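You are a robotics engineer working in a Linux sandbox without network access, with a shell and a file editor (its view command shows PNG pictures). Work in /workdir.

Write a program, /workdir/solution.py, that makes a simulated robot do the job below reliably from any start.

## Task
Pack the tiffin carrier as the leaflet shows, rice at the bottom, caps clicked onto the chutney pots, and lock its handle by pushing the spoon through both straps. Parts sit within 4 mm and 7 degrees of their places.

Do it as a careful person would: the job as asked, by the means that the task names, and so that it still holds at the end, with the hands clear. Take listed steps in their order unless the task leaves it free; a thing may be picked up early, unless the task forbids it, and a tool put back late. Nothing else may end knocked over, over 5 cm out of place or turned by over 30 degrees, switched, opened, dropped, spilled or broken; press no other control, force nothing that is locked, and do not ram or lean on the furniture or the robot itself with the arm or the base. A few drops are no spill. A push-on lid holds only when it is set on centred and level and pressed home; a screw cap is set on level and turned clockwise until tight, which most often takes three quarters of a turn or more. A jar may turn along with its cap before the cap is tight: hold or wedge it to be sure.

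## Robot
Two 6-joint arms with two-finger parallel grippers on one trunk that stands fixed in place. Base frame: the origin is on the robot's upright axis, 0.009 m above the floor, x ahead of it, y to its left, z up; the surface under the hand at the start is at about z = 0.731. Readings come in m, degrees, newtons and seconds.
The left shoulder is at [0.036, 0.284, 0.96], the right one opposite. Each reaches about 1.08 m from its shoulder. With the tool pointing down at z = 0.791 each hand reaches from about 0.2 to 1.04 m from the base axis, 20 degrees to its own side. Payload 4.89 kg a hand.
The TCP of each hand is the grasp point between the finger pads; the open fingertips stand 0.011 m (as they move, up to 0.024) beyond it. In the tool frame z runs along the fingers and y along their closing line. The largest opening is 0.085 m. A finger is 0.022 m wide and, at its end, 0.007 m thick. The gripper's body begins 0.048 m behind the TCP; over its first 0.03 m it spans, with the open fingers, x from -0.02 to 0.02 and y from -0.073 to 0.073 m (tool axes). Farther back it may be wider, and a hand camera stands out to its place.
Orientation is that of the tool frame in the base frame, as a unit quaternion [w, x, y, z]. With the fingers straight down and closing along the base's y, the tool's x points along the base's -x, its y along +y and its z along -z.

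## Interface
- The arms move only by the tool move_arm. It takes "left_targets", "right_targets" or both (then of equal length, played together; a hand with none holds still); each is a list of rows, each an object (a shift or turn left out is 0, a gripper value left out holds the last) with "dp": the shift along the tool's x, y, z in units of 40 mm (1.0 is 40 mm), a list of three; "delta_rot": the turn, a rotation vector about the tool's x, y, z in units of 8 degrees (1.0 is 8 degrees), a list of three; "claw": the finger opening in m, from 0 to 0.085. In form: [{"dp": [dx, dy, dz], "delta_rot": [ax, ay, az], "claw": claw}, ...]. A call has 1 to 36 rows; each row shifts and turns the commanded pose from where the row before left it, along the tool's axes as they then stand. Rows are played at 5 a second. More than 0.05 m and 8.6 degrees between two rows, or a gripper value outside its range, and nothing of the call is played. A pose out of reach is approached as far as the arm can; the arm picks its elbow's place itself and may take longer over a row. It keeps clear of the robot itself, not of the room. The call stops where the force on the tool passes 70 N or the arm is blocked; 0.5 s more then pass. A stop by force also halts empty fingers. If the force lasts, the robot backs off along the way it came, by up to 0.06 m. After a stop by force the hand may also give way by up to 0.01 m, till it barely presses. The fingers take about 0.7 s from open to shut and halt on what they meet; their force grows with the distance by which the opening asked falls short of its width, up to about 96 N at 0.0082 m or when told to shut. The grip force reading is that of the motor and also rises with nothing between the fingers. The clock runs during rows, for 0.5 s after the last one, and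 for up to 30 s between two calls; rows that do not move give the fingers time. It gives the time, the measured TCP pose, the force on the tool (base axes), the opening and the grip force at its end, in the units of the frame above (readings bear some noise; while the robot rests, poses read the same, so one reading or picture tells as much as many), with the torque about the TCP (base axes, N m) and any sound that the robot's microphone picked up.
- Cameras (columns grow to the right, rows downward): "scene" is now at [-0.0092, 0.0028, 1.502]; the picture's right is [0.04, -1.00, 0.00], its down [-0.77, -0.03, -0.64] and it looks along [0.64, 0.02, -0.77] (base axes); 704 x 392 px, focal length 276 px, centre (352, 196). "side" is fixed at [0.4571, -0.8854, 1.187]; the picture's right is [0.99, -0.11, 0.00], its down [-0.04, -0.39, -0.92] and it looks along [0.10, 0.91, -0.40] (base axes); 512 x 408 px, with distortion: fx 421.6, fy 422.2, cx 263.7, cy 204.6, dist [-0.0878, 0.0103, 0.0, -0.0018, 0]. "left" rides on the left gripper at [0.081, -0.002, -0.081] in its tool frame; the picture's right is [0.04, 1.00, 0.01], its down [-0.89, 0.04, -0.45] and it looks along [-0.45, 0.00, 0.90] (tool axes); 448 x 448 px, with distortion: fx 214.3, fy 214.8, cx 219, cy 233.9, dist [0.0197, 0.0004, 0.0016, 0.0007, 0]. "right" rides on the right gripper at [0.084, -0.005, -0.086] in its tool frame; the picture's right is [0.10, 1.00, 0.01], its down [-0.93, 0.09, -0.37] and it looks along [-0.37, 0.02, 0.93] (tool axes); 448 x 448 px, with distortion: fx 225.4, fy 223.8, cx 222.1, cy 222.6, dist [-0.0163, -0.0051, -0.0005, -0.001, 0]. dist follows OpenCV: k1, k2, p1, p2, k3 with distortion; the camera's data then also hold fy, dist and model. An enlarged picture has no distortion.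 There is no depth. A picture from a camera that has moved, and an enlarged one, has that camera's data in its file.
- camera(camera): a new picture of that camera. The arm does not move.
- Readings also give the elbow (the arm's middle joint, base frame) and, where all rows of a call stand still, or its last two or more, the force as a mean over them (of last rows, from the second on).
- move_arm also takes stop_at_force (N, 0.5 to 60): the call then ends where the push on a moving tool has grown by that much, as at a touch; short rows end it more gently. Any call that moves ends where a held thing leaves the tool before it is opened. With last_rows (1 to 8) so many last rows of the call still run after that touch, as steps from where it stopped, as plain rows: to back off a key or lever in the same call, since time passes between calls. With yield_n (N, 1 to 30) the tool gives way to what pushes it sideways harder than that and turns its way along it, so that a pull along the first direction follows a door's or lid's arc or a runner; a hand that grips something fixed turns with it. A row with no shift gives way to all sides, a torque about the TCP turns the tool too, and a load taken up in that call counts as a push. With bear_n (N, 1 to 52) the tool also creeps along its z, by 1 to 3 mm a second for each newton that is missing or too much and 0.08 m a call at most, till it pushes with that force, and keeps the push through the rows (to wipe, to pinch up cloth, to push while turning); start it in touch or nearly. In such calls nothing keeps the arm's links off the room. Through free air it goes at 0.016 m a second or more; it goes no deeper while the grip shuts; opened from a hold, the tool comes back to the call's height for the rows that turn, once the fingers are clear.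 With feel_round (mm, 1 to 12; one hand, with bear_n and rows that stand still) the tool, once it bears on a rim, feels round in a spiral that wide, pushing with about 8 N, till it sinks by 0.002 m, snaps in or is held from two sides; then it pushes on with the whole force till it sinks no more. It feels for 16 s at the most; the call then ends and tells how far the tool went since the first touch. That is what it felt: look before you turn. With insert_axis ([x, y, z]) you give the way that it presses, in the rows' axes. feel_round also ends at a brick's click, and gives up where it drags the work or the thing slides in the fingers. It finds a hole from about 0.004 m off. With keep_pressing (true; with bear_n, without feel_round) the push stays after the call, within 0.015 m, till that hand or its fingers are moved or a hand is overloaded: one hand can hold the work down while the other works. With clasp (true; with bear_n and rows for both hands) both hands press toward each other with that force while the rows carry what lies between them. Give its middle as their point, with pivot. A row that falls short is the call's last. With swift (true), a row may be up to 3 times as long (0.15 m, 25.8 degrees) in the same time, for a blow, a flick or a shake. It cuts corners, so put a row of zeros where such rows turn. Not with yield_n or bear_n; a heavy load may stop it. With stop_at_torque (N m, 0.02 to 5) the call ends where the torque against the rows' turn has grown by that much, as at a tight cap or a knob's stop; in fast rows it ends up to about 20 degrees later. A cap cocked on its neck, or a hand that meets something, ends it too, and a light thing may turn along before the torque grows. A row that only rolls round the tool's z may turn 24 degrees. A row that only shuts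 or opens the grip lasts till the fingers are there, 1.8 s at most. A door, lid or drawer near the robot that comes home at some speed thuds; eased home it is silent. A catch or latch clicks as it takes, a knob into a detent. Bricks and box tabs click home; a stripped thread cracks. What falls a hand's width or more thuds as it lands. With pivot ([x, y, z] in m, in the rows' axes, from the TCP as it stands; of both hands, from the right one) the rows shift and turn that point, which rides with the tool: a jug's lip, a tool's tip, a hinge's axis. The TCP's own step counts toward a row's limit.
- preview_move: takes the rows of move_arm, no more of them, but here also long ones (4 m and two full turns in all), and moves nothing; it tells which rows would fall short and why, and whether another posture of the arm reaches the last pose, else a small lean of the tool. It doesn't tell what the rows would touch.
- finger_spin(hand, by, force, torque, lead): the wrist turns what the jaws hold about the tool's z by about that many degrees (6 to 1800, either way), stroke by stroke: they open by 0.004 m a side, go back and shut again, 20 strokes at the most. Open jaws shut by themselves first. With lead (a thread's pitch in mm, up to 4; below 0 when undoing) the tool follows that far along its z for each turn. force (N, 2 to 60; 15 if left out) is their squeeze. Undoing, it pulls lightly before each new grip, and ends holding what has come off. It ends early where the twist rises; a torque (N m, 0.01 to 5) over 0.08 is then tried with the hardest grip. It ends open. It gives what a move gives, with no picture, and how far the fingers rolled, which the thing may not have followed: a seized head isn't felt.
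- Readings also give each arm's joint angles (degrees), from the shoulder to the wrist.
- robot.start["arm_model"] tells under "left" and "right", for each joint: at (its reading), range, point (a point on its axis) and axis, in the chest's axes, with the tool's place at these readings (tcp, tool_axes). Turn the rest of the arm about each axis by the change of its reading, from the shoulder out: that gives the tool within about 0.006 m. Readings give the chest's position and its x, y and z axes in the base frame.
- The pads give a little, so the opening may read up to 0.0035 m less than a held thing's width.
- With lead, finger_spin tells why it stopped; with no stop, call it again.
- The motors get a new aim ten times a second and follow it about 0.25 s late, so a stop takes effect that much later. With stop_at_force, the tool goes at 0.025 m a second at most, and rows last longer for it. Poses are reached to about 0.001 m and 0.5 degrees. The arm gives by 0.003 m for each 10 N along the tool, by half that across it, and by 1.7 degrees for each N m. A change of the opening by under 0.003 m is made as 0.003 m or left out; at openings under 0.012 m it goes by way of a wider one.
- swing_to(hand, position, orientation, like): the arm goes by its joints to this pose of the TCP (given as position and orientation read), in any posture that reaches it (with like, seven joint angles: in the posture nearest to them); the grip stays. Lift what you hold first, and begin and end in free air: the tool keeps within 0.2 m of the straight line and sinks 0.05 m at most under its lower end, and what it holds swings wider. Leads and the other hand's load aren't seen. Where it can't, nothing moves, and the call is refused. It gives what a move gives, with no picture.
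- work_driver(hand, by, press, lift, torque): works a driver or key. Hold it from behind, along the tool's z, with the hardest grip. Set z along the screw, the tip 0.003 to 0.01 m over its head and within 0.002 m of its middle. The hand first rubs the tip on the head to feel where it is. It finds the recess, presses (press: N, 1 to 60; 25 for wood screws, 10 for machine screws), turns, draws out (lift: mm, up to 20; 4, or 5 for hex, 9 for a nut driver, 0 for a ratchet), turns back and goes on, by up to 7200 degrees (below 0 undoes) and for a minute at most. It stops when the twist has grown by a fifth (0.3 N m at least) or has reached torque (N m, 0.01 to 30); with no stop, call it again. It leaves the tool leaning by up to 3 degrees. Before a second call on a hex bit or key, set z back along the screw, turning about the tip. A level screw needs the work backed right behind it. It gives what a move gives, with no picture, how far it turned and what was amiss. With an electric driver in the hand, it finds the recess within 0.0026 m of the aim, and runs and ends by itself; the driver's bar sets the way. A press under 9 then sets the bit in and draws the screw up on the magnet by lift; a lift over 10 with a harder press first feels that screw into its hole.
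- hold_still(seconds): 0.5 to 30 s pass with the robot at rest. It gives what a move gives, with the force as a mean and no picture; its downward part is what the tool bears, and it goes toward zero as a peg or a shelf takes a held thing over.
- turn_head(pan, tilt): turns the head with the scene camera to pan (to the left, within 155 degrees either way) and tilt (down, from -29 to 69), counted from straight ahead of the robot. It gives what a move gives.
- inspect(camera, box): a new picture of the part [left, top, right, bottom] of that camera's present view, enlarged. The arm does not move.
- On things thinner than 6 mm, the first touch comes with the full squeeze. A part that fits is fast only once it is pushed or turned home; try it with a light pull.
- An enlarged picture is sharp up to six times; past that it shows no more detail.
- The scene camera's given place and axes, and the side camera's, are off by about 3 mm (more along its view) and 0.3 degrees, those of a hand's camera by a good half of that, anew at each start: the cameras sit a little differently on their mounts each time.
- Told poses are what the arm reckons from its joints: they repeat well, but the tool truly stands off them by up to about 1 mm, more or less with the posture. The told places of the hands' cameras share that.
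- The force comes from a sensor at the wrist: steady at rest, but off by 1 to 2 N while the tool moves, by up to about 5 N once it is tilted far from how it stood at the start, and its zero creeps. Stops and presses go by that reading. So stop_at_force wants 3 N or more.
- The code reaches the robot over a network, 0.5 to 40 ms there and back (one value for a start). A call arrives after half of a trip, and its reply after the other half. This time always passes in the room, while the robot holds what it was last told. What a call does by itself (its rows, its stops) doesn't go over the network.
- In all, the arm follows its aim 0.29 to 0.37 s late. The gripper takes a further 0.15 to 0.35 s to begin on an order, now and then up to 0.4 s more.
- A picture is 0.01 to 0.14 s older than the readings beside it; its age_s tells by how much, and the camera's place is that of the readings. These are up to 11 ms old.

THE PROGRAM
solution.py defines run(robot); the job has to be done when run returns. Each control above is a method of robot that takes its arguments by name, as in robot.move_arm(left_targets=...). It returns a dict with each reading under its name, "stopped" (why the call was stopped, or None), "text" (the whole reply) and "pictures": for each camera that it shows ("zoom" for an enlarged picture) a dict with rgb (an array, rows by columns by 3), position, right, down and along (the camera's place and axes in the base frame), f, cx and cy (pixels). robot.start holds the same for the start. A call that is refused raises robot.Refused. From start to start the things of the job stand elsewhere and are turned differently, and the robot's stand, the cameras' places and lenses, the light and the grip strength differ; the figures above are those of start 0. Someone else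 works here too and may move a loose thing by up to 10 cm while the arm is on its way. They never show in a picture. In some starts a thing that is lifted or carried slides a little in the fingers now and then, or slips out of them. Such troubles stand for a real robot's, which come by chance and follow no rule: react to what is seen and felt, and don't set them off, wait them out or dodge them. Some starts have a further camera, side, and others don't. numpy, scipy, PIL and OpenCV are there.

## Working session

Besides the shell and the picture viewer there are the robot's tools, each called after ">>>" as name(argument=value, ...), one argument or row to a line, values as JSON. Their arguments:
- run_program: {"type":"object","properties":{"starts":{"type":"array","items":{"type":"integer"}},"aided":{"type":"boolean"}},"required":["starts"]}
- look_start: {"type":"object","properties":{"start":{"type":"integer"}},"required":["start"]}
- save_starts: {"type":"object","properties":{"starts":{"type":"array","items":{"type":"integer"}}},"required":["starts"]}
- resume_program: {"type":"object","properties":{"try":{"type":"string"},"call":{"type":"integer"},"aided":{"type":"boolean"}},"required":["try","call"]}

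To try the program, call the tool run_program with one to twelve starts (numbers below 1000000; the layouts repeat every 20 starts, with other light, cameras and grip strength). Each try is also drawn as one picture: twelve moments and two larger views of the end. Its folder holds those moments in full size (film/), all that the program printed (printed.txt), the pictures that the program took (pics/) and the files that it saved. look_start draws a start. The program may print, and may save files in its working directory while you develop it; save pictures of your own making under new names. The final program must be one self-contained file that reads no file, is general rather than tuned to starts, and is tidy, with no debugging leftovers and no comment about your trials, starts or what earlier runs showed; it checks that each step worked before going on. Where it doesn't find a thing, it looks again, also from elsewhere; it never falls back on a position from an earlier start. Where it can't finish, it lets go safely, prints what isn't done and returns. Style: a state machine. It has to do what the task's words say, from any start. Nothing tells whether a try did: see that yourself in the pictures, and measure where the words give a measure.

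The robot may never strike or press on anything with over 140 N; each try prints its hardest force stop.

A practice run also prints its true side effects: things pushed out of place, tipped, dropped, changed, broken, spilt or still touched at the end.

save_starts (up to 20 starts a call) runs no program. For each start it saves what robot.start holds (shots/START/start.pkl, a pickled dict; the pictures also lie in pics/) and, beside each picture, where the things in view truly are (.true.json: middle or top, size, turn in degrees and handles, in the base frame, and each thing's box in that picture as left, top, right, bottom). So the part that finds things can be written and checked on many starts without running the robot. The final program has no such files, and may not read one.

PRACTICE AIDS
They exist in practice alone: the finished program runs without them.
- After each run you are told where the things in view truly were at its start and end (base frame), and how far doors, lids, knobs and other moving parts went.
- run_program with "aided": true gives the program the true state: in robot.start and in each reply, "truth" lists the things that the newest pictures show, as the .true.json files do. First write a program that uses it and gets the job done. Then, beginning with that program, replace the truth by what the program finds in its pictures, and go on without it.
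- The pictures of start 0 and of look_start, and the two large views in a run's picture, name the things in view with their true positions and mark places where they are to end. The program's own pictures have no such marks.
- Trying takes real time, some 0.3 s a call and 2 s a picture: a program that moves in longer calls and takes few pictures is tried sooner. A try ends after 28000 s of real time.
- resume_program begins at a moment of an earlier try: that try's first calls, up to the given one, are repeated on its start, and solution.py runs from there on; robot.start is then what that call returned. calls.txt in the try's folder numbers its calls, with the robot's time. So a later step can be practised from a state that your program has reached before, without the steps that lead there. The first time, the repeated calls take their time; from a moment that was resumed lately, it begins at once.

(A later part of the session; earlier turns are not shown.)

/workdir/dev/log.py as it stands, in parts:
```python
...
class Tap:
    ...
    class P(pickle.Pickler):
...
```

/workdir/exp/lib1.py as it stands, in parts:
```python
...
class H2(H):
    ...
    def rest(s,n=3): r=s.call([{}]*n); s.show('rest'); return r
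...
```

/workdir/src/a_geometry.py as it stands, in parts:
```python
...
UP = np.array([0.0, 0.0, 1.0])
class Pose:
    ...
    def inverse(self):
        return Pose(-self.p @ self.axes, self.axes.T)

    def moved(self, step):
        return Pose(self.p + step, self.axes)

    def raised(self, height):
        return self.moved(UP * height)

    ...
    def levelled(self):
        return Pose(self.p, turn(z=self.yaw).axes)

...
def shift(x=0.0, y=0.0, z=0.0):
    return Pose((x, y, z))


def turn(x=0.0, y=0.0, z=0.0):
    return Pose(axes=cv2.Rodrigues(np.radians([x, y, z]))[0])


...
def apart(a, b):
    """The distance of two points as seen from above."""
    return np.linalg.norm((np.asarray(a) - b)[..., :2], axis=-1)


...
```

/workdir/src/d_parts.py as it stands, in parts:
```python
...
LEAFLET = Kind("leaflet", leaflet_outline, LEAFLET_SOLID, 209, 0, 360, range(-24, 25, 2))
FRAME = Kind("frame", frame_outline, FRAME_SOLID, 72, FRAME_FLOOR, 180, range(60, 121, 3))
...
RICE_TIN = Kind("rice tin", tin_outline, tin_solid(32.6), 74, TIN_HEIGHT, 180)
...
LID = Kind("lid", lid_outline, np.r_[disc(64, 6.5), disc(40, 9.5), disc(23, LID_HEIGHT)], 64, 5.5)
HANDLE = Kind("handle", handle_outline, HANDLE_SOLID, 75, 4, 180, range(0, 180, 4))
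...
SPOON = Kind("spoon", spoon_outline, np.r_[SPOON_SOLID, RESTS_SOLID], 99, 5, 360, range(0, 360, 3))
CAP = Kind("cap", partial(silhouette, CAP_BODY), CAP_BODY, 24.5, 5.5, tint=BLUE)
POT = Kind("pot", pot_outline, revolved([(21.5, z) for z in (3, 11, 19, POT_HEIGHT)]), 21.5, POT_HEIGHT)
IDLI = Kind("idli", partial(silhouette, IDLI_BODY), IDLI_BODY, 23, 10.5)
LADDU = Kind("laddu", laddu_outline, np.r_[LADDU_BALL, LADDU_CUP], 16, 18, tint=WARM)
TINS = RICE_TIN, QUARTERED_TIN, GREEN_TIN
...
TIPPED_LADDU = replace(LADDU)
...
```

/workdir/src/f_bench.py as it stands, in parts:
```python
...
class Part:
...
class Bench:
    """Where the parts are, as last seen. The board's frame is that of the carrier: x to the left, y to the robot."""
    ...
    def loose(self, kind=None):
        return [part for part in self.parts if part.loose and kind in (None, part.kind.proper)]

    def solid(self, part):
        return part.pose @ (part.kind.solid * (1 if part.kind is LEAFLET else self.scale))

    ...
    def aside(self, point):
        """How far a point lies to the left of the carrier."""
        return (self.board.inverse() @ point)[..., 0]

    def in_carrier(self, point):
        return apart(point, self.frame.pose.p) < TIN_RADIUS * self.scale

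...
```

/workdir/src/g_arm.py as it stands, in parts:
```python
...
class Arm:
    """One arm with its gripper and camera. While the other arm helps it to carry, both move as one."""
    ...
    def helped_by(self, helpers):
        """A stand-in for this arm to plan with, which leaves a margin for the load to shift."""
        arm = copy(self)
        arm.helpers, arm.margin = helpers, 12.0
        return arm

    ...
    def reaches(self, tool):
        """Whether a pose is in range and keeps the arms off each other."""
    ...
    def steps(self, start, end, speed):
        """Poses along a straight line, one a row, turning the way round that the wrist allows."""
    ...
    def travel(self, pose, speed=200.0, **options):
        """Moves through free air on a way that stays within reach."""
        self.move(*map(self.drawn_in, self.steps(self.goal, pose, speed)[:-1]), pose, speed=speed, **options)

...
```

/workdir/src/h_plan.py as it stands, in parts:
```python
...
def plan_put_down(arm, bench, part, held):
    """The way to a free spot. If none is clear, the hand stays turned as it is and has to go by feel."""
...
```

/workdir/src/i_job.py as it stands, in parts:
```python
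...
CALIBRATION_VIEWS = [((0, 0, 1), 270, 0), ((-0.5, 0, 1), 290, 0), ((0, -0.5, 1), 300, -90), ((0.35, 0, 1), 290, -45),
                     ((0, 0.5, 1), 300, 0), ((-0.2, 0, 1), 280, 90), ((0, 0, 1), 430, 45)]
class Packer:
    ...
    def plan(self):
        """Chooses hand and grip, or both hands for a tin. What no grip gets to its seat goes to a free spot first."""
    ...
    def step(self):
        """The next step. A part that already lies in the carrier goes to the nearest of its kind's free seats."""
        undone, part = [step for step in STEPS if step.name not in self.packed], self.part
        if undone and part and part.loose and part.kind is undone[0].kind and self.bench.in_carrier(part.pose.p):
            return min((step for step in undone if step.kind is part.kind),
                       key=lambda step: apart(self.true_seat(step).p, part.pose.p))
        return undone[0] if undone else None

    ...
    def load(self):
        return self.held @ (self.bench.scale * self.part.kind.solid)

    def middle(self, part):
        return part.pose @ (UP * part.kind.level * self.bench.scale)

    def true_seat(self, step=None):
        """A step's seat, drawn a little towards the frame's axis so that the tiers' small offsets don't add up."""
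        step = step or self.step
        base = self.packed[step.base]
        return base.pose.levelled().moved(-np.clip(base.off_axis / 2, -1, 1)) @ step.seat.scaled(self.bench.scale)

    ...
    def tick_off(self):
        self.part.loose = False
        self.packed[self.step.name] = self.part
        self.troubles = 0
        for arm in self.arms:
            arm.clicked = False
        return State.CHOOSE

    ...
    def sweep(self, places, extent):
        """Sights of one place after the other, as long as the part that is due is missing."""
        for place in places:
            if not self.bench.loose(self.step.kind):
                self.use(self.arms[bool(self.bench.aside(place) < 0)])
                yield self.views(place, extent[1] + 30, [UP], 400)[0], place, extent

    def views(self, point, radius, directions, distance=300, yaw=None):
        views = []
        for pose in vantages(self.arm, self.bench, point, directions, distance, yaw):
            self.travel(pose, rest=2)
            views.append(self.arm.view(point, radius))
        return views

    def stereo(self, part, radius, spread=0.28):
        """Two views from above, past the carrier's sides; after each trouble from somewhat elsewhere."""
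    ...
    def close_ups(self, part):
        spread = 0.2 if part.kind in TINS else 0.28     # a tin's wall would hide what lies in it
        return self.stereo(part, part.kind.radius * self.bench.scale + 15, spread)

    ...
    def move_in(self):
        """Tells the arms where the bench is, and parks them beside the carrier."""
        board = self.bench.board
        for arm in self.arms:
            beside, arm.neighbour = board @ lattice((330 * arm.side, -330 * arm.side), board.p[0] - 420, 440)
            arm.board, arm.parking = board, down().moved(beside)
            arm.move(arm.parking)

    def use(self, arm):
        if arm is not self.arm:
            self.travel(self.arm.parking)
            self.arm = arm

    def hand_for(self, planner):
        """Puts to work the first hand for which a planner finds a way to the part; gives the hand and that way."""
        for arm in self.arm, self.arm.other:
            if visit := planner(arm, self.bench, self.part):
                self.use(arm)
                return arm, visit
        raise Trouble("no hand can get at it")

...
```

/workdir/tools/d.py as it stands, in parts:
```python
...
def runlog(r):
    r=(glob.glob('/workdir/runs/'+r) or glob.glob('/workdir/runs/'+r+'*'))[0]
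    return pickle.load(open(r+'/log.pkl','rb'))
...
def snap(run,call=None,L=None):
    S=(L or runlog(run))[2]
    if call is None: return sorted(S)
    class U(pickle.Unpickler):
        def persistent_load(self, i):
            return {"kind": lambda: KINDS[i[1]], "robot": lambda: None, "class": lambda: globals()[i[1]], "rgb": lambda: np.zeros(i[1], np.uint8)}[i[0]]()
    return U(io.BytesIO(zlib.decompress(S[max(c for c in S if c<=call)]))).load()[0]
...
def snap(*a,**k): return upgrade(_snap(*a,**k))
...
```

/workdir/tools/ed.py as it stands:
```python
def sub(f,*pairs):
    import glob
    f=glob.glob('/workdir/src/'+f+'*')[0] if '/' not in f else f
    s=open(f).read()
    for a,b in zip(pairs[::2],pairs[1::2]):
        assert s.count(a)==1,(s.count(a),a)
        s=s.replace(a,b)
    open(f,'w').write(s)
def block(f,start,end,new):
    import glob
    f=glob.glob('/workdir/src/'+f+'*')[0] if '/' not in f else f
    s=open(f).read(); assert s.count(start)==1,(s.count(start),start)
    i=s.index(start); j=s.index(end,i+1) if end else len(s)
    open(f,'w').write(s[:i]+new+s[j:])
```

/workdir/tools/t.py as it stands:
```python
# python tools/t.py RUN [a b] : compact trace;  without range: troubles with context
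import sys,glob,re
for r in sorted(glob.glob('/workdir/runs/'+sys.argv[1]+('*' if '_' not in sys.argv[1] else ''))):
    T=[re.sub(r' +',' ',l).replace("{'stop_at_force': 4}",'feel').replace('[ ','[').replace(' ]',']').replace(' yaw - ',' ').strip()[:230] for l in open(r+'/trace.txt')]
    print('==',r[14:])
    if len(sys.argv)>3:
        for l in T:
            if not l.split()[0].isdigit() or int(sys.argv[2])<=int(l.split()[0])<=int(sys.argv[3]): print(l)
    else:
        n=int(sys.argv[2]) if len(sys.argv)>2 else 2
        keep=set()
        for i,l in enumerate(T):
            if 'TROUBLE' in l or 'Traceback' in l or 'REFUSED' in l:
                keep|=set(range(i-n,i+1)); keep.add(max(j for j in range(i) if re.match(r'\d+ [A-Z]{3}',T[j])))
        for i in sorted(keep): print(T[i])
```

View /workdir/tmp/a.png

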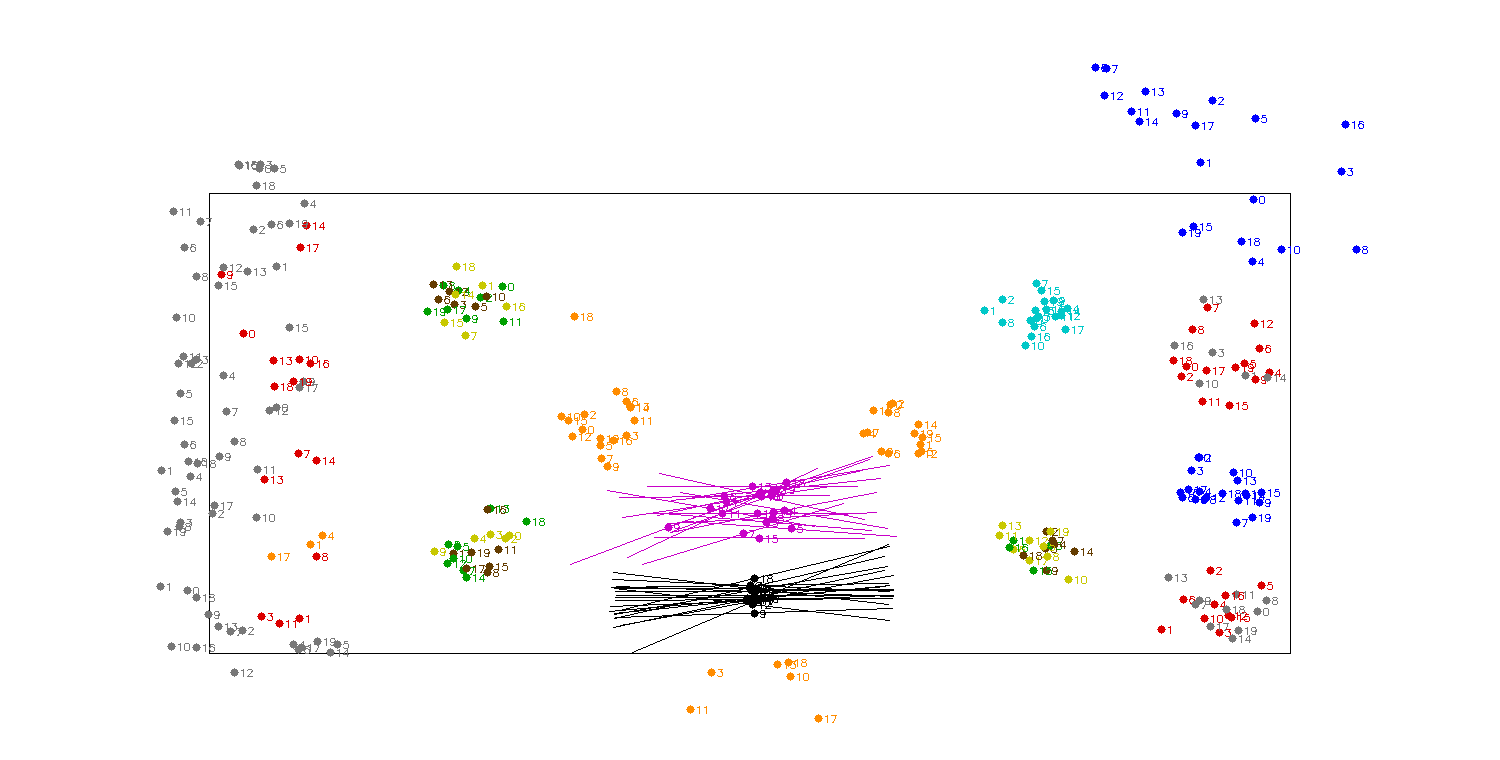

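```bash
cd /workdir && cat > tmp/sweep.py <<'EOF'
exec(open('/workdir/tools/d.py').read())
import time
LAY,R=pickle.load(open('tmp/dist2.pkl','rb'))
BY={k.name:k for k in (IDLI,POT,CAP,LADDU,LID,HANDLE,SPOON,*TINS)}
H={IDLI:21,POT:27,CAP:11,LADDU:32,LID:18,HANDLE:55,SPOON:6,**{t:47 for t in TINS}}
L0=runlog('062_start34')
def fake_move(self,*poses,**k): self.goal=poses[-1]
Arm.move=fake_move
def fake_travel(self,pose,speed=0,**k):
    bad=[p for p in map(self.drawn_in,self.steps(self.goal,pose,200)) if not self.reaches(p)]
    if bad: NOTE.append('way out of reach')
    self.goal=pose
Arm.travel=fake_travel
Arm.view=lambda *a:None
def make(seed):
    g=np.random.default_rng(seed); P=snap('062_start34',60,L0); s=g.uniform(.985,1.075)
    board=turn(z=90+g.uniform(-7,7)).moved((g.uniform(550,815),g.uniform(-120,120),g.uniform(741,763)))
    B=P.bench=Bench(board,s); P.packed={'frame':B.frame}; P.part=P.held=None
    B.parts.append(Part(LEAFLET,board@turn(z=-90+g.uniform(-11,11)).moved((g.uniform(-90,90),g.uniform(-180,-125),0)),loose=False))
    lay=LAY[seed%20]
    for name,p,yaw,tilt in lay:
        k=BY[name]
        edges=np.array([p[0]-375*s,-p[0]-375*s,p[1]-224*s,-95*s-p[1]]); out=np.array([(1,0,0),(-1,0,0),(0,1,0),(0,-1,0)])[edges.argmax()]
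        out=turn(z=g.uniform(-20,20))@out
        pose=board@turn(*(tilt*np.cross(UP,out))).moved(p)@turn(z=yaw)@shift(z=-H[k]*s/2)
        if tilt<3 and k is not SPOON: pose.p[2]=B.table if edges.max()>0 else board.p[2]
        B.parts.append(Part(TIPPED_LADDU if k is LADDU and tilt>40 else k,pose))
    for part in B.loose():
        if part.pose.tilt>3 or part.pose.p[2]<board.p[2]-3: continue
        for _ in range(8):
            old=part.pose; part.pose=old.moved(np.r_[g.uniform(-15,15,2),0])@turn(z=g.uniform(0,360) if part.kind in TINS else g.uniform(-5,5))
            me=B.solid(part)[::2]
            if all(apart(me[:,None],B.solid(o)[::2]).min()>8 for o in B.parts if o is not part and apart(o.pose.p,old.p)<220): break
            part.pose=old
    for a in P.arms: a.helpers={}
    P.move_in()
    return P
def play(P):
    B=P.bench
    for arm in P.arms:
        P.use(arm); tin=min((p for p in B.loose() if p.kind in TINS),key=lambda p:apart(p.pose.p,arm.shoulder))
        for d,dist,yaw in CALIBRATION_VIEWS: P.views(P.middle(tin),95,[d],dist,yaw)
        P.stereo(Part(FRAME,B.board.raised(60)),130)
    while P.step:
        st=P.step; kind=st.kind; done=False
        for part in B.loose(kind)*3:
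            P.part=part; where=(B.board.inverse()@part.pose.p).round().astype(int)[:2]
            try:
                P.use(P.arms[bool(B.aside(part.pose.p)<0) or kind is SPOON]); P.stereo(part,100); P.plan()
            except Trouble as e: NOTE.append('%s at %s tilt %.0f: %s'%(st.name,where,part.pose.tilt,e)); continue
            grip=part.pose.inverse()@P.visit.goal; P.arm.travel(P.visit.top)
            if not B.in_carrier(P.seat.p):
                if part.kind is not TIPPED_LADDU: NOTE.append('%s at %s aside'%(st.name,where))
                team=P.arm.helped_by(P.visit.helpers) if P.visit.helpers else P.arm
                part.pose=plan_put_down(team,B,part,grip.inverse()).rest.levelled(); part.pose.p[2]=B.board.p[2]; part.kind=kind; continue
            if kind is RICE_TIN and not P.visit.helpers: NOTE.append('rice single')
            part.pose=P.seat; P.close_ups(part if not kind.small else P.packed['quartered tin' if kind is IDLI else 'green tin'])
            if kind is CAP: P.hand_for(plan_press)
            P.tick_off(); done=True; break
        if not done: NOTE.append('STUCK '+st.name); part.pose=P.true_seat(); part.kind=kind; P.tick_off()
if __name__=='__main__':
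  for seed in eval(sys.argv[1]):
    NOTE=[]; t=time.time(); P=make(seed)
    try: play(P)
    except Trouble as e: NOTE.append('STUCK %s %s'%(P.step.name,e))
    print(seed,P.bench.board.p.round(),round(P.bench.board.yaw-90),'%.0fs'%(time.time()-t),list(dict.fromkeys(NOTE)),flush=True)
EOF
export OMP_NUM_THREADS=1; (timeout 500 python tmp/sweep.py "range(0,100)" > tmp/s1.txt 2>&1 & timeout 500 python tmp/sweep.py "range(110,200)" > tmp/s2.txt 2>&1; wait); cat tmp/s1.txt tmp/s2.txt
```

```text
0 [ 561. -116.  759.] -3 24s ['way out of reach', 'idli 2 at [402 186] tilt 0: no hand can get at it', 'idli 3 at [402 186] tilt 0: no hand can get at it', 'idli 4 at [402 186] tilt 0: no hand can get at it', 'STUCK idli 4']
1 [588. 108. 748.] 6 20s []
2 [766. -98. 754.] -3 21s []
3 [762.  20. 743.] -4 21s []
4 [ 809. -101.  754.] 0 25s ['rice single', 'idli 3 at [382  33] aside', 'idli 3 at [324 -82] aside']
5 [687. -51. 742.] 4 29s ['idli 2 at [410 115] tilt 0: no hand can get at it', 'idli 2 at [407  45] tilt 0: no hand can get at it', 'idli 3 at [410 115] tilt 0: no hand can get at it', 'idli 3 at [407  45] tilt 0: no hand can get at it', 'STUCK idli 3', 'idli 4 at [410 115] tilt 0: no hand can get at it', 'STUCK idli 4']
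6 [648. -30. 763.] -2 25s []
7 [756. -66. 748.] 6 27s ['idli 1 at [392 -78] tilt 0: no hand can get at it', 'idli 2 at [392 -78] tilt 0: no hand can get at it', 'idli 3 at [392 -78] tilt 0: no hand can get at it', 'idli 4 at [392 -78] tilt 0: no hand can get at it', 'STUCK idli 4', 'cap 2 at [-254 -187] tilt 0: no hand can get at it', 'STUCK cap 2']
8 [634.  69. 760.] 7 25s []
9 [710.  67. 757.] -3 24s []
10 [770. -84. 752.] -4 28s ['idli 4 at [410  -9] tilt 0: no hand can get at it', 'STUCK idli 4', 'laddu 2 at [-29 247] tilt 0: no hand can get at it', 'STUCK laddu 2']
11 [ 709. -113.  744.] 0 23s []
12 [600. -77. 749.] 6 24s []
13 [765. -57. 743.] 5 28s ['laddu 2 at [-20 239] tilt 0: no hand can get at it', 'STUCK laddu 2']
14 [736.  86. 755.] -2 22s ['rice single']
15 [ 641. -109.  754.] 4 25s []
16 [575. -36. 755.] -1 25s ['idli 3 at [401  94] tilt 0: no hand can get at it', 'idli 4 at [401  94] tilt 0: no hand can get at it', 'STUCK idli 4']
17 [698. -32. 746.] -5 21s []
18 [ 624. -100.  762.] 3 32s ['idli 1 at [395 191] tilt 0: no hand can get at it', 'idli 1 at [394  95] tilt 0: no hand can get at it', 'idli 2 at [395 191] tilt 0: no hand can get at it', 'idli 2 at [394  95] tilt 0: no hand can get at it', 'idli 3 at [395 191] tilt 0: no hand can get at it', 'idli 3 at [394  95] tilt 0: no hand can get at it', 'STUCK idli 3', 'idli 4 at [395 191] tilt 0: no hand can get at it', 'STUCK idli 4']
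19 [ 623. -106.  748.] 6 27s []
110 [739.   1. 746.] 0 27s ['idli 4 at [410  -9] tilt 0: no hand can get at it', 'STUCK idli 4', 'laddu 2 at [-29 247] tilt 0: no hand can get at it', 'STUCK laddu 2']
111 [684.  38. 758.] -5 25s []
112 [ 762. -116.  743.] 5 21s ['way out of reach', 'idli 4 at [376 -45] tilt 0: no hand can get at it', 'STUCK idli 4']
113 [588.  27. 751.] -5 26s []
114 [665.  49. 754.] -5 22s ['rice single']
115 [694.  77. 741.] 1 26s []
116 [804. 108. 752.] 5 23s ['rice single']
117 [710. -33. 752.] -5 22s []
118 [624. -68. 753.] 6 24s []
119 [767. -86. 758.] 3 22s ['spoon at [ -8 192] aside', 'spoon at [-180  161] tilt 0: no hand can get at it', 'STUCK spoon']
120 [617.  37. 754.] -6 26s ['idli 2 at [402 186] tilt 0: no hand can get at it', 'idli 3 at [402 186] tilt 0: no hand can get at it', 'idli 4 at [402 186] tilt 0: no hand can get at it', 'STUCK idli 4']
121 [768.  19. 754.] -3 22s ['rice single']
122 [650. -70. 759.] -5 24s ['idli 3 at [399  24] tilt 0: no hand can get at it', 'idli 4 at [399  24] tilt 0: no hand can get at it', 'STUCK idli 4']
123 [608. -76. 745.] -6 21s []
124 [807.  60. 755.] 4 18s []
125 [653. -77. 743.] 0 33s ['idli 2 at [410 115] tilt 0: no hand can get at it', 'idli 2 at [407  45] tilt 0: no hand can get at it', 'idli 3 at [410 115] tilt 0: no hand can get at it', 'idli 3 at [407  45] tilt 0: no hand can get at it', 'STUCK idli 3', 'idli 4 at [410 115] tilt 0: no hand can get at it', 'STUCK idli 4']
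126 [568. 115. 744.] 6 29s ['idli 2 at [322 228] tilt 0: no hand can get at it', 'idli 3 at [322 228] tilt 0: no hand can get at it', 'idli 4 at [322 228] tilt 0: no hand can get at it', 'STUCK idli 4']
127 [629.  98. 748.] -4 35s ['idli 2 at [374  58] tilt 0: no hand can get at it', 'idli 3 at [374  58] tilt 0: no hand can get at it', 'idli 4 at [374  58] tilt 0: no hand can get at it', 'STUCK idli 4']
128 [665. -23. 743.] 0 24s []
129 [788.  94. 758.] -4 26s ['idli 1 at [387 204] tilt 0: no hand can get at it', 'idli 2 at [387 204] tilt 0: no hand can get at it', 'idli 3 at [387 204] tilt 0: no hand can get at it', 'idli 4 at [387 204] tilt 0: no hand can get at it', 'STUCK idli 4']
```

```bash
cd /workdir && python - <<'EOF'
s=open('tmp/sweep.py').read()
s=s.replace("        k=BY[name]\n","        k=BY[name]; p=p*s/S0[seed%20]\n").replace("L0=runlog","S0=[.995,1.044,1.001,1.017,1.032,1.027,1.029,1.068,1.01,1.068,1.033,1.019,1.043,.994,1.064,1.039,.995,1.062,.996,1.042]\nL0=runlog")
s=s.replace("list(dict.fromkeys(NOTE))","list(dict.fromkeys(__import__('re').sub(r'(idli|cap|pot|laddu) \\d',r'\\1',n).replace(': no hand can get at it',' NO') for n in NOTE))")
open('tmp/sweep.py','w').write(s)
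EOF
export OMP_NUM_THREADS=1; (python tmp/sweep.py "range(0,60)" > tmp/s1.txt 2>&1 & python tmp/sweep.py "range(110,170)" > tmp/s2.txt 2>&1; wait); cat tmp/s1.txt tmp/s2.txt | grep -v "\[\]$"
```

```text
Still running in the background as job /tmp/bash_jobs.1000/a93b9492feea (pid 19139).
```

```bash
cd /workdir && cat tmp/s1.txt tmp/s2.txt | wc -l; cat tmp/s1.txt tmp/s2.txt | grep -v "\[\]$"
```

```text
101
4 [ 809. -101.  754.] 0 27s ['rice single', 'idli at [395  34] aside', 'idli at [336 -85] aside']
7 [756. -66. 748.] 6 25s ['cap at [-248 -182] tilt 0 NO', 'STUCK cap']
14 [736.  86. 755.] -2 22s ['rice single']
27 [582. -42. 761.] -3 26s ['cap at [-250 -183] tilt 0 NO', 'STUCK cap']
28 [ 753. -112.  742.] 5 25s ['idli at [412 -39] aside']
31 [728.  -7. 756.] -6 25s ['cap at [-285 -163] tilt 0 NO', 'STUCK cap']
35 [798. 107. 743.] -1 23s ['rice single']
36 [787. -23. 756.] -1 21s ['rice single']
38 [741.  32. 762.] -4 21s ['rice single']
40 [ 800. -106.  756.] 3 29s ['rice single', 'idli at [351  67] aside', 'idli at [ 370 -122] aside']
41 [583.  78. 760.] 4 20s ['rice single']
47 [673. -95. 762.] 4 26s ['cap at [-250 -184] tilt 0 NO', 'STUCK cap']
114 [665.  49. 754.] -5 22s ['rice single']
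116 [804. 108. 752.] 5 23s ['rice single']
119 [767. -86. 758.] 3 20s ['spoon at [ -8 197] aside', 'spoon at [-180  161] tilt 0 NO', 'STUCK spoon']
121 [768.  19. 754.] -3 22s ['rice single']
129 [788.  94. 758.] -4 30s ['idli at [-304  191] aside']
135 [789. 117. 746.] -3 21s ['rice single']
138 [699. 105. 760.] 4 21s ['rice single']
146 [663. -39. 761.] -2 25s ['cap at [-253 -192] tilt 0 NO', 'STUCK cap']
147 [718.  12. 758.] 4 23s ['cap at [-256 -188] tilt 0 NO', 'STUCK cap']
151 [738.  45. 751.] -2 25s ['cap at [-275 -158] tilt 0 NO', 'STUCK cap']
```

```bash
cd /workdir && grep -A7 "LOOK spoon" runs/062_start119/trace.txt | cut -c1-190; for r in 14 115 38; do python tools/t.py 062_start$r 3 | cut -c1-190; done; python tools/e.py 062
```

```text
 628 LOOK spoon right
 632   #158 look spoon q 0.76 [435.9  55.8 767.3] d [-0.7  0.3 -0.1] yaw 119.7 tilt 4.6  | err [-0.2 -1.   0.3] yaw 0.7 tilt* 6
 632 PLAN spoon 
 633     cost 0.19 [427.1  71.3 794.6] yaw 120 pitch 4.6 roll 0.0 way [ 0.  0. 45.] cpu 0.5
 633 TAKE spoon left
 636   #159 take FLAT_SPOON q 0.92 [436.7  56.2 767.1] d [ 0.7  0.4 -0.2] yaw 119.6 tilt 4.6  | err [ 0.5 -0.6  0.1] yaw 0.6 tilt* 6
 637     l {'stop_at_force': 4}  [427.9  71.6 825.8] F [-0.3, 0.1, -0.5] w 19.1 g 0.1  
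 638     l {'stop_at_force': 4}  [428.   71.7 786.3] F [-0.2, 0.4, 0.0] w 19.1 g 0.0  
== 062_start14
265 CHECK idli 4
269 #62 remeasure quartered tin q 0.74 [715.7 -42.9 799.6] d [-0.4 -0.3 -0.2] yaw 84.9 tilt 0.0 | err [0.7 -0.9 -0.4] yaw -0.1 tilt* 0
269 #63 remeasure straps q 0.81 [714.7 -43.5 751.5] d [0. -0.3 0.] yaw 84.9 tilt 0.0
269 #64 check idli q 0.72 [688.3 -68.4 804.4] d [3. -0.3 0.] yaw -140.1 tilt 0.0 | err [0.3 -1.4 -0.1] tilt* 0
269 !! TROUBLE it doesn't sit right
287 CHECK idli 4
291 #70 remeasure quartered tin q 0.70 [715.8 -42.3 799.9] d [-0. 0. 0.2] yaw 84.8 tilt 0.0 | err [0.8 -0.3 -0.1] yaw -0.2 tilt* 0
291 #71 remeasure straps q 0.95 [714.8 -42.8 751.5] d [-0.1 -0.1 0.] yaw 84.8 tilt 0.0
291 #72 check idli q 0.69 [688.6 -67.5 804.7] d [3.1 -0.1 0.] yaw -140.2 tilt 0.0 | err [0.6 -0.5 0.2] tilt* 0
291 !! TROUBLE it doesn't sit right
388 cost 0.27 [652.3 274.7 785.8] yaw 120 pitch -0.0 roll 0.0 way [0. 0. 45.] cpu 0.3
388 TAKE pot 2 left
391 #100 take pot q 0.13 [652.6 274.6 749.9] d [0.2 -0.2 -0.2] yaw 0.0 tilt 0.0 | err [43.6 -54.4 -0.6] tilt* 0
391 !! TROUBLE it has moved
== 062_start115
174 CHECK idli 1
178 #30 remeasure quartered tin q 0.69 [683. -95.8 798.6] d [0.2 -0. -0.2] yaw 84.0 tilt 0.0 | err [-1. -0.8 -1.4] yaw -0.0 tilt* 0
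178 #31 remeasure straps q 0.74 [683.1 -95.4 752.3] d [0.3 -0.6 0.] yaw 83.4 tilt 0.0
178 #32 check idli q 0.72 [710.1 -125.1 803.3] d [3.2 -0.1 0.] yaw -51.0 tilt 0.0 | err [0.1 -1.1 -0.7] tilt* 0
178 !! TROUBLE it doesn't sit right
360 cost 0.25 [446. -417. 786.7] yaw -90 pitch -0.0 roll 0.0 way [0. 0. 45.] cpu 0.2
360 TAKE pot 1 right
363 #82 take pot q 0.04 [446. -417.1 751.2] d [-0. -0.1 0.1] yaw 0.0 tilt 0.0 | err [-67. -36.1 0.2] tilt* 0
363 !! TROUBLE it has moved
== 062_start38
272 CHECK idli 4
276 #59 remeasure quartered tin q 0.73 [569.4 50.4 791.] d [-0.1 -0.1 -0.7] yaw 94.0 tilt 0.0 | err [0.4 0.4 0.] yaw 0.0 tilt* 0
276 #60 remeasure straps q 0.92 [568.8 49.7 745.7] d [0.1 -0.2 0.] yaw 94.4 tilt 0.0
276 #61 check idli q 0.68 [546.1 19.9 795.5] d [0.8 -2.8 0.] yaw -131.0 tilt 0.0 | err [0.1 -0.1 0.] tilt* 0
276 !! TROUBLE it doesn't sit right
603 TAKE handle right
611 r {'stop_at_force': 5} [467.1 -7.4 847.2] F [0.4, 1.4, -3.9] w 16.8 g 42.5
612 #152 measure_load handle q 0.89 [461.4 15. 790.4] d [-0.2 -0. 0.1] yaw 103.6 tilt 0.2 | err [0.5 0. 0.9] yaw -0.4 tilt* 0
613 r [466.5 -6.8 962.7] F [0.0, 1.3, -3.5] w 8.1 g 0.0 stopped in row 6 (right hand): the held thing left the tool; the commanded pose is now the measured one
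613 !! TROUBLE it slipped
655 TAKE spoon right
663 r {'stop_at_force': 5} [418.3 -52.4 816.5] F [0.2, 1.6, -3.1] w 27.2 g 54.0
664 #164 measure_load spoon q 0.88 [391.5 31.7 799.5] d [0.1 0.2 -0.1] yaw -72.3 tilt 0.1 | err [0.5 -0.3 0.5] yaw -0.3 tilt* 0
665 r [419.2 -54.2 1015.5] F [0.0, 1.5, -3.2] w 0.0 g 39.0 stopped in row 10 (right hand): the held thing left the tool; the commanded pose is now the measured one ['heard: thud']
665 !! TROUBLE it slipped
062_start10 quar 1.0 idli 0.8/2.4/0.8/1.2 gree 2.2 pot 0.6/1.5 ladd 2.0/0.3 lid 2.2 hand 0.0 spoo 0.5
062_start11 quar 2.0 idli 1.2/0.5/1.5/3.1 gree 0.0 pot 1.3/1.0 ladd 0.9/1.2 lid 1.0 hand 1.0 spoo 1.1
062_start113 quar 1.0 idli 1.3/0.7/0.7/2.2 gree 1.0
062_start115 quar 1.4 idli 1.5/1.5/3.1/2.4 gree 1.4 pot 1.1/1.1 ladd 1.1/0.9 lid 0.0 hand 0.0 spoo 1.5
062_start116 quar 1.0 idli 2.0/1.1/1.6/0.7 gree 2.2 pot 0.7/1.3 ladd 1.8/0.6 lid 1.0 hand 1.0 spoo 1.1
062_start118 quar 1.4 idli 1.2/0.6/1.6/1.3 gree 1.0 pot 1.5/0.8 ladd 1.5/0.6 lid 0.0 hand 1.4 spoo 1.5
062_start119 quar 0.0 idli 3.0/3.1/1.4/2.1 gree 1.0 pot 2.1/0.7 ladd 1.2/1.4 lid 1.0 hand 1.0 spoo 1.4
062_start12 quar 2.2 idli 1.3/2.0/1.3/0.3 gree 2.2 pot 0.7/1.3 ladd 3.0/0.7 lid 1.4 hand 1.4 spoo 0.3
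062_start14 quar 1.0 idli 1.0/2.2/1.9/2.3 gree 3.0 pot 0.8/1.5 ladd 1.3/1.2 lid 2.2 hand 0.0 spoo 2.3
062_start34 quar 1.0 idli 1.8/1.9/1.9/1.5 gree 0.0 pot 1.6/1.4 ladd 0.3/0.7 lid 1.0 hand 0.0 spoo 0.1
062_start38 quar 1.0 idli 1.4/1.8/1.6/2.7 gree 1.0 pot 1.1/1.4 ladd 1.4/0.7 lid 2.2 hand 2.2 spoo 0.5
062_start57 quar 1.4 idli 0.8/0.8/1.6/1.5 gree 1.4 pot 1.5/1.5
quartered tin 12 [1.  1.9 2.2 2.2]
idli 48 [1.5 2.5 3.1 3.1]
green tin 12 [1.2 2.2 2.7 3. ]
pot 22 [1.3 1.5 1.8 2.1]
laddu 20 [1.1 1.8 2.4 3. ]
lid 10 [1.  2.2 2.2 2.2]
handle 10 [1.  1.5 2.  2.2]
spoon 10 [1.1 1.6 2.1 2.3]
```

```bash
cd /workdir && ls src tools && wc -l src/*.py && cat tools/build.sh
```

```text
src:
a_geometry.py
b_gripper.py
c_view.py
d_parts.py
e_sight.py
f_bench.py
g_arm.py
h_plan.py
i_job.py

tools:
build.sh
c.sh
d.py
drift.py
e.py
ed.py
ef.py
f.py
g.py
k.py
l.py
land.py
lean.py
lint.py
mont.py
q.py
resume.sh
s.py
sheet.py
shorts.py
slides.py
slips.py
sp.py
t.py
tab.py
v.py
   106 src/a_geometry.py
    50 src/b_gripper.py
    60 src/c_view.py
   286 src/d_parts.py
   331 src/e_sight.py
   128 src/f_bench.py
   278 src/g_arm.py
   316 src/h_plan.py
   656 src/i_job.py
  2211 total
#!/bin/bash
# tools/build.sh [dev]
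cd /workdir; python tools/lint.py || exit 1; cat src/*.py > solution.py
[ "$1" = dev ] && cat dev/log.py >> solution.py
python -c "import ast;ast.parse(open('/workdir/solution.py').read())" && python -c "import solution" && wc -l solution.py
```

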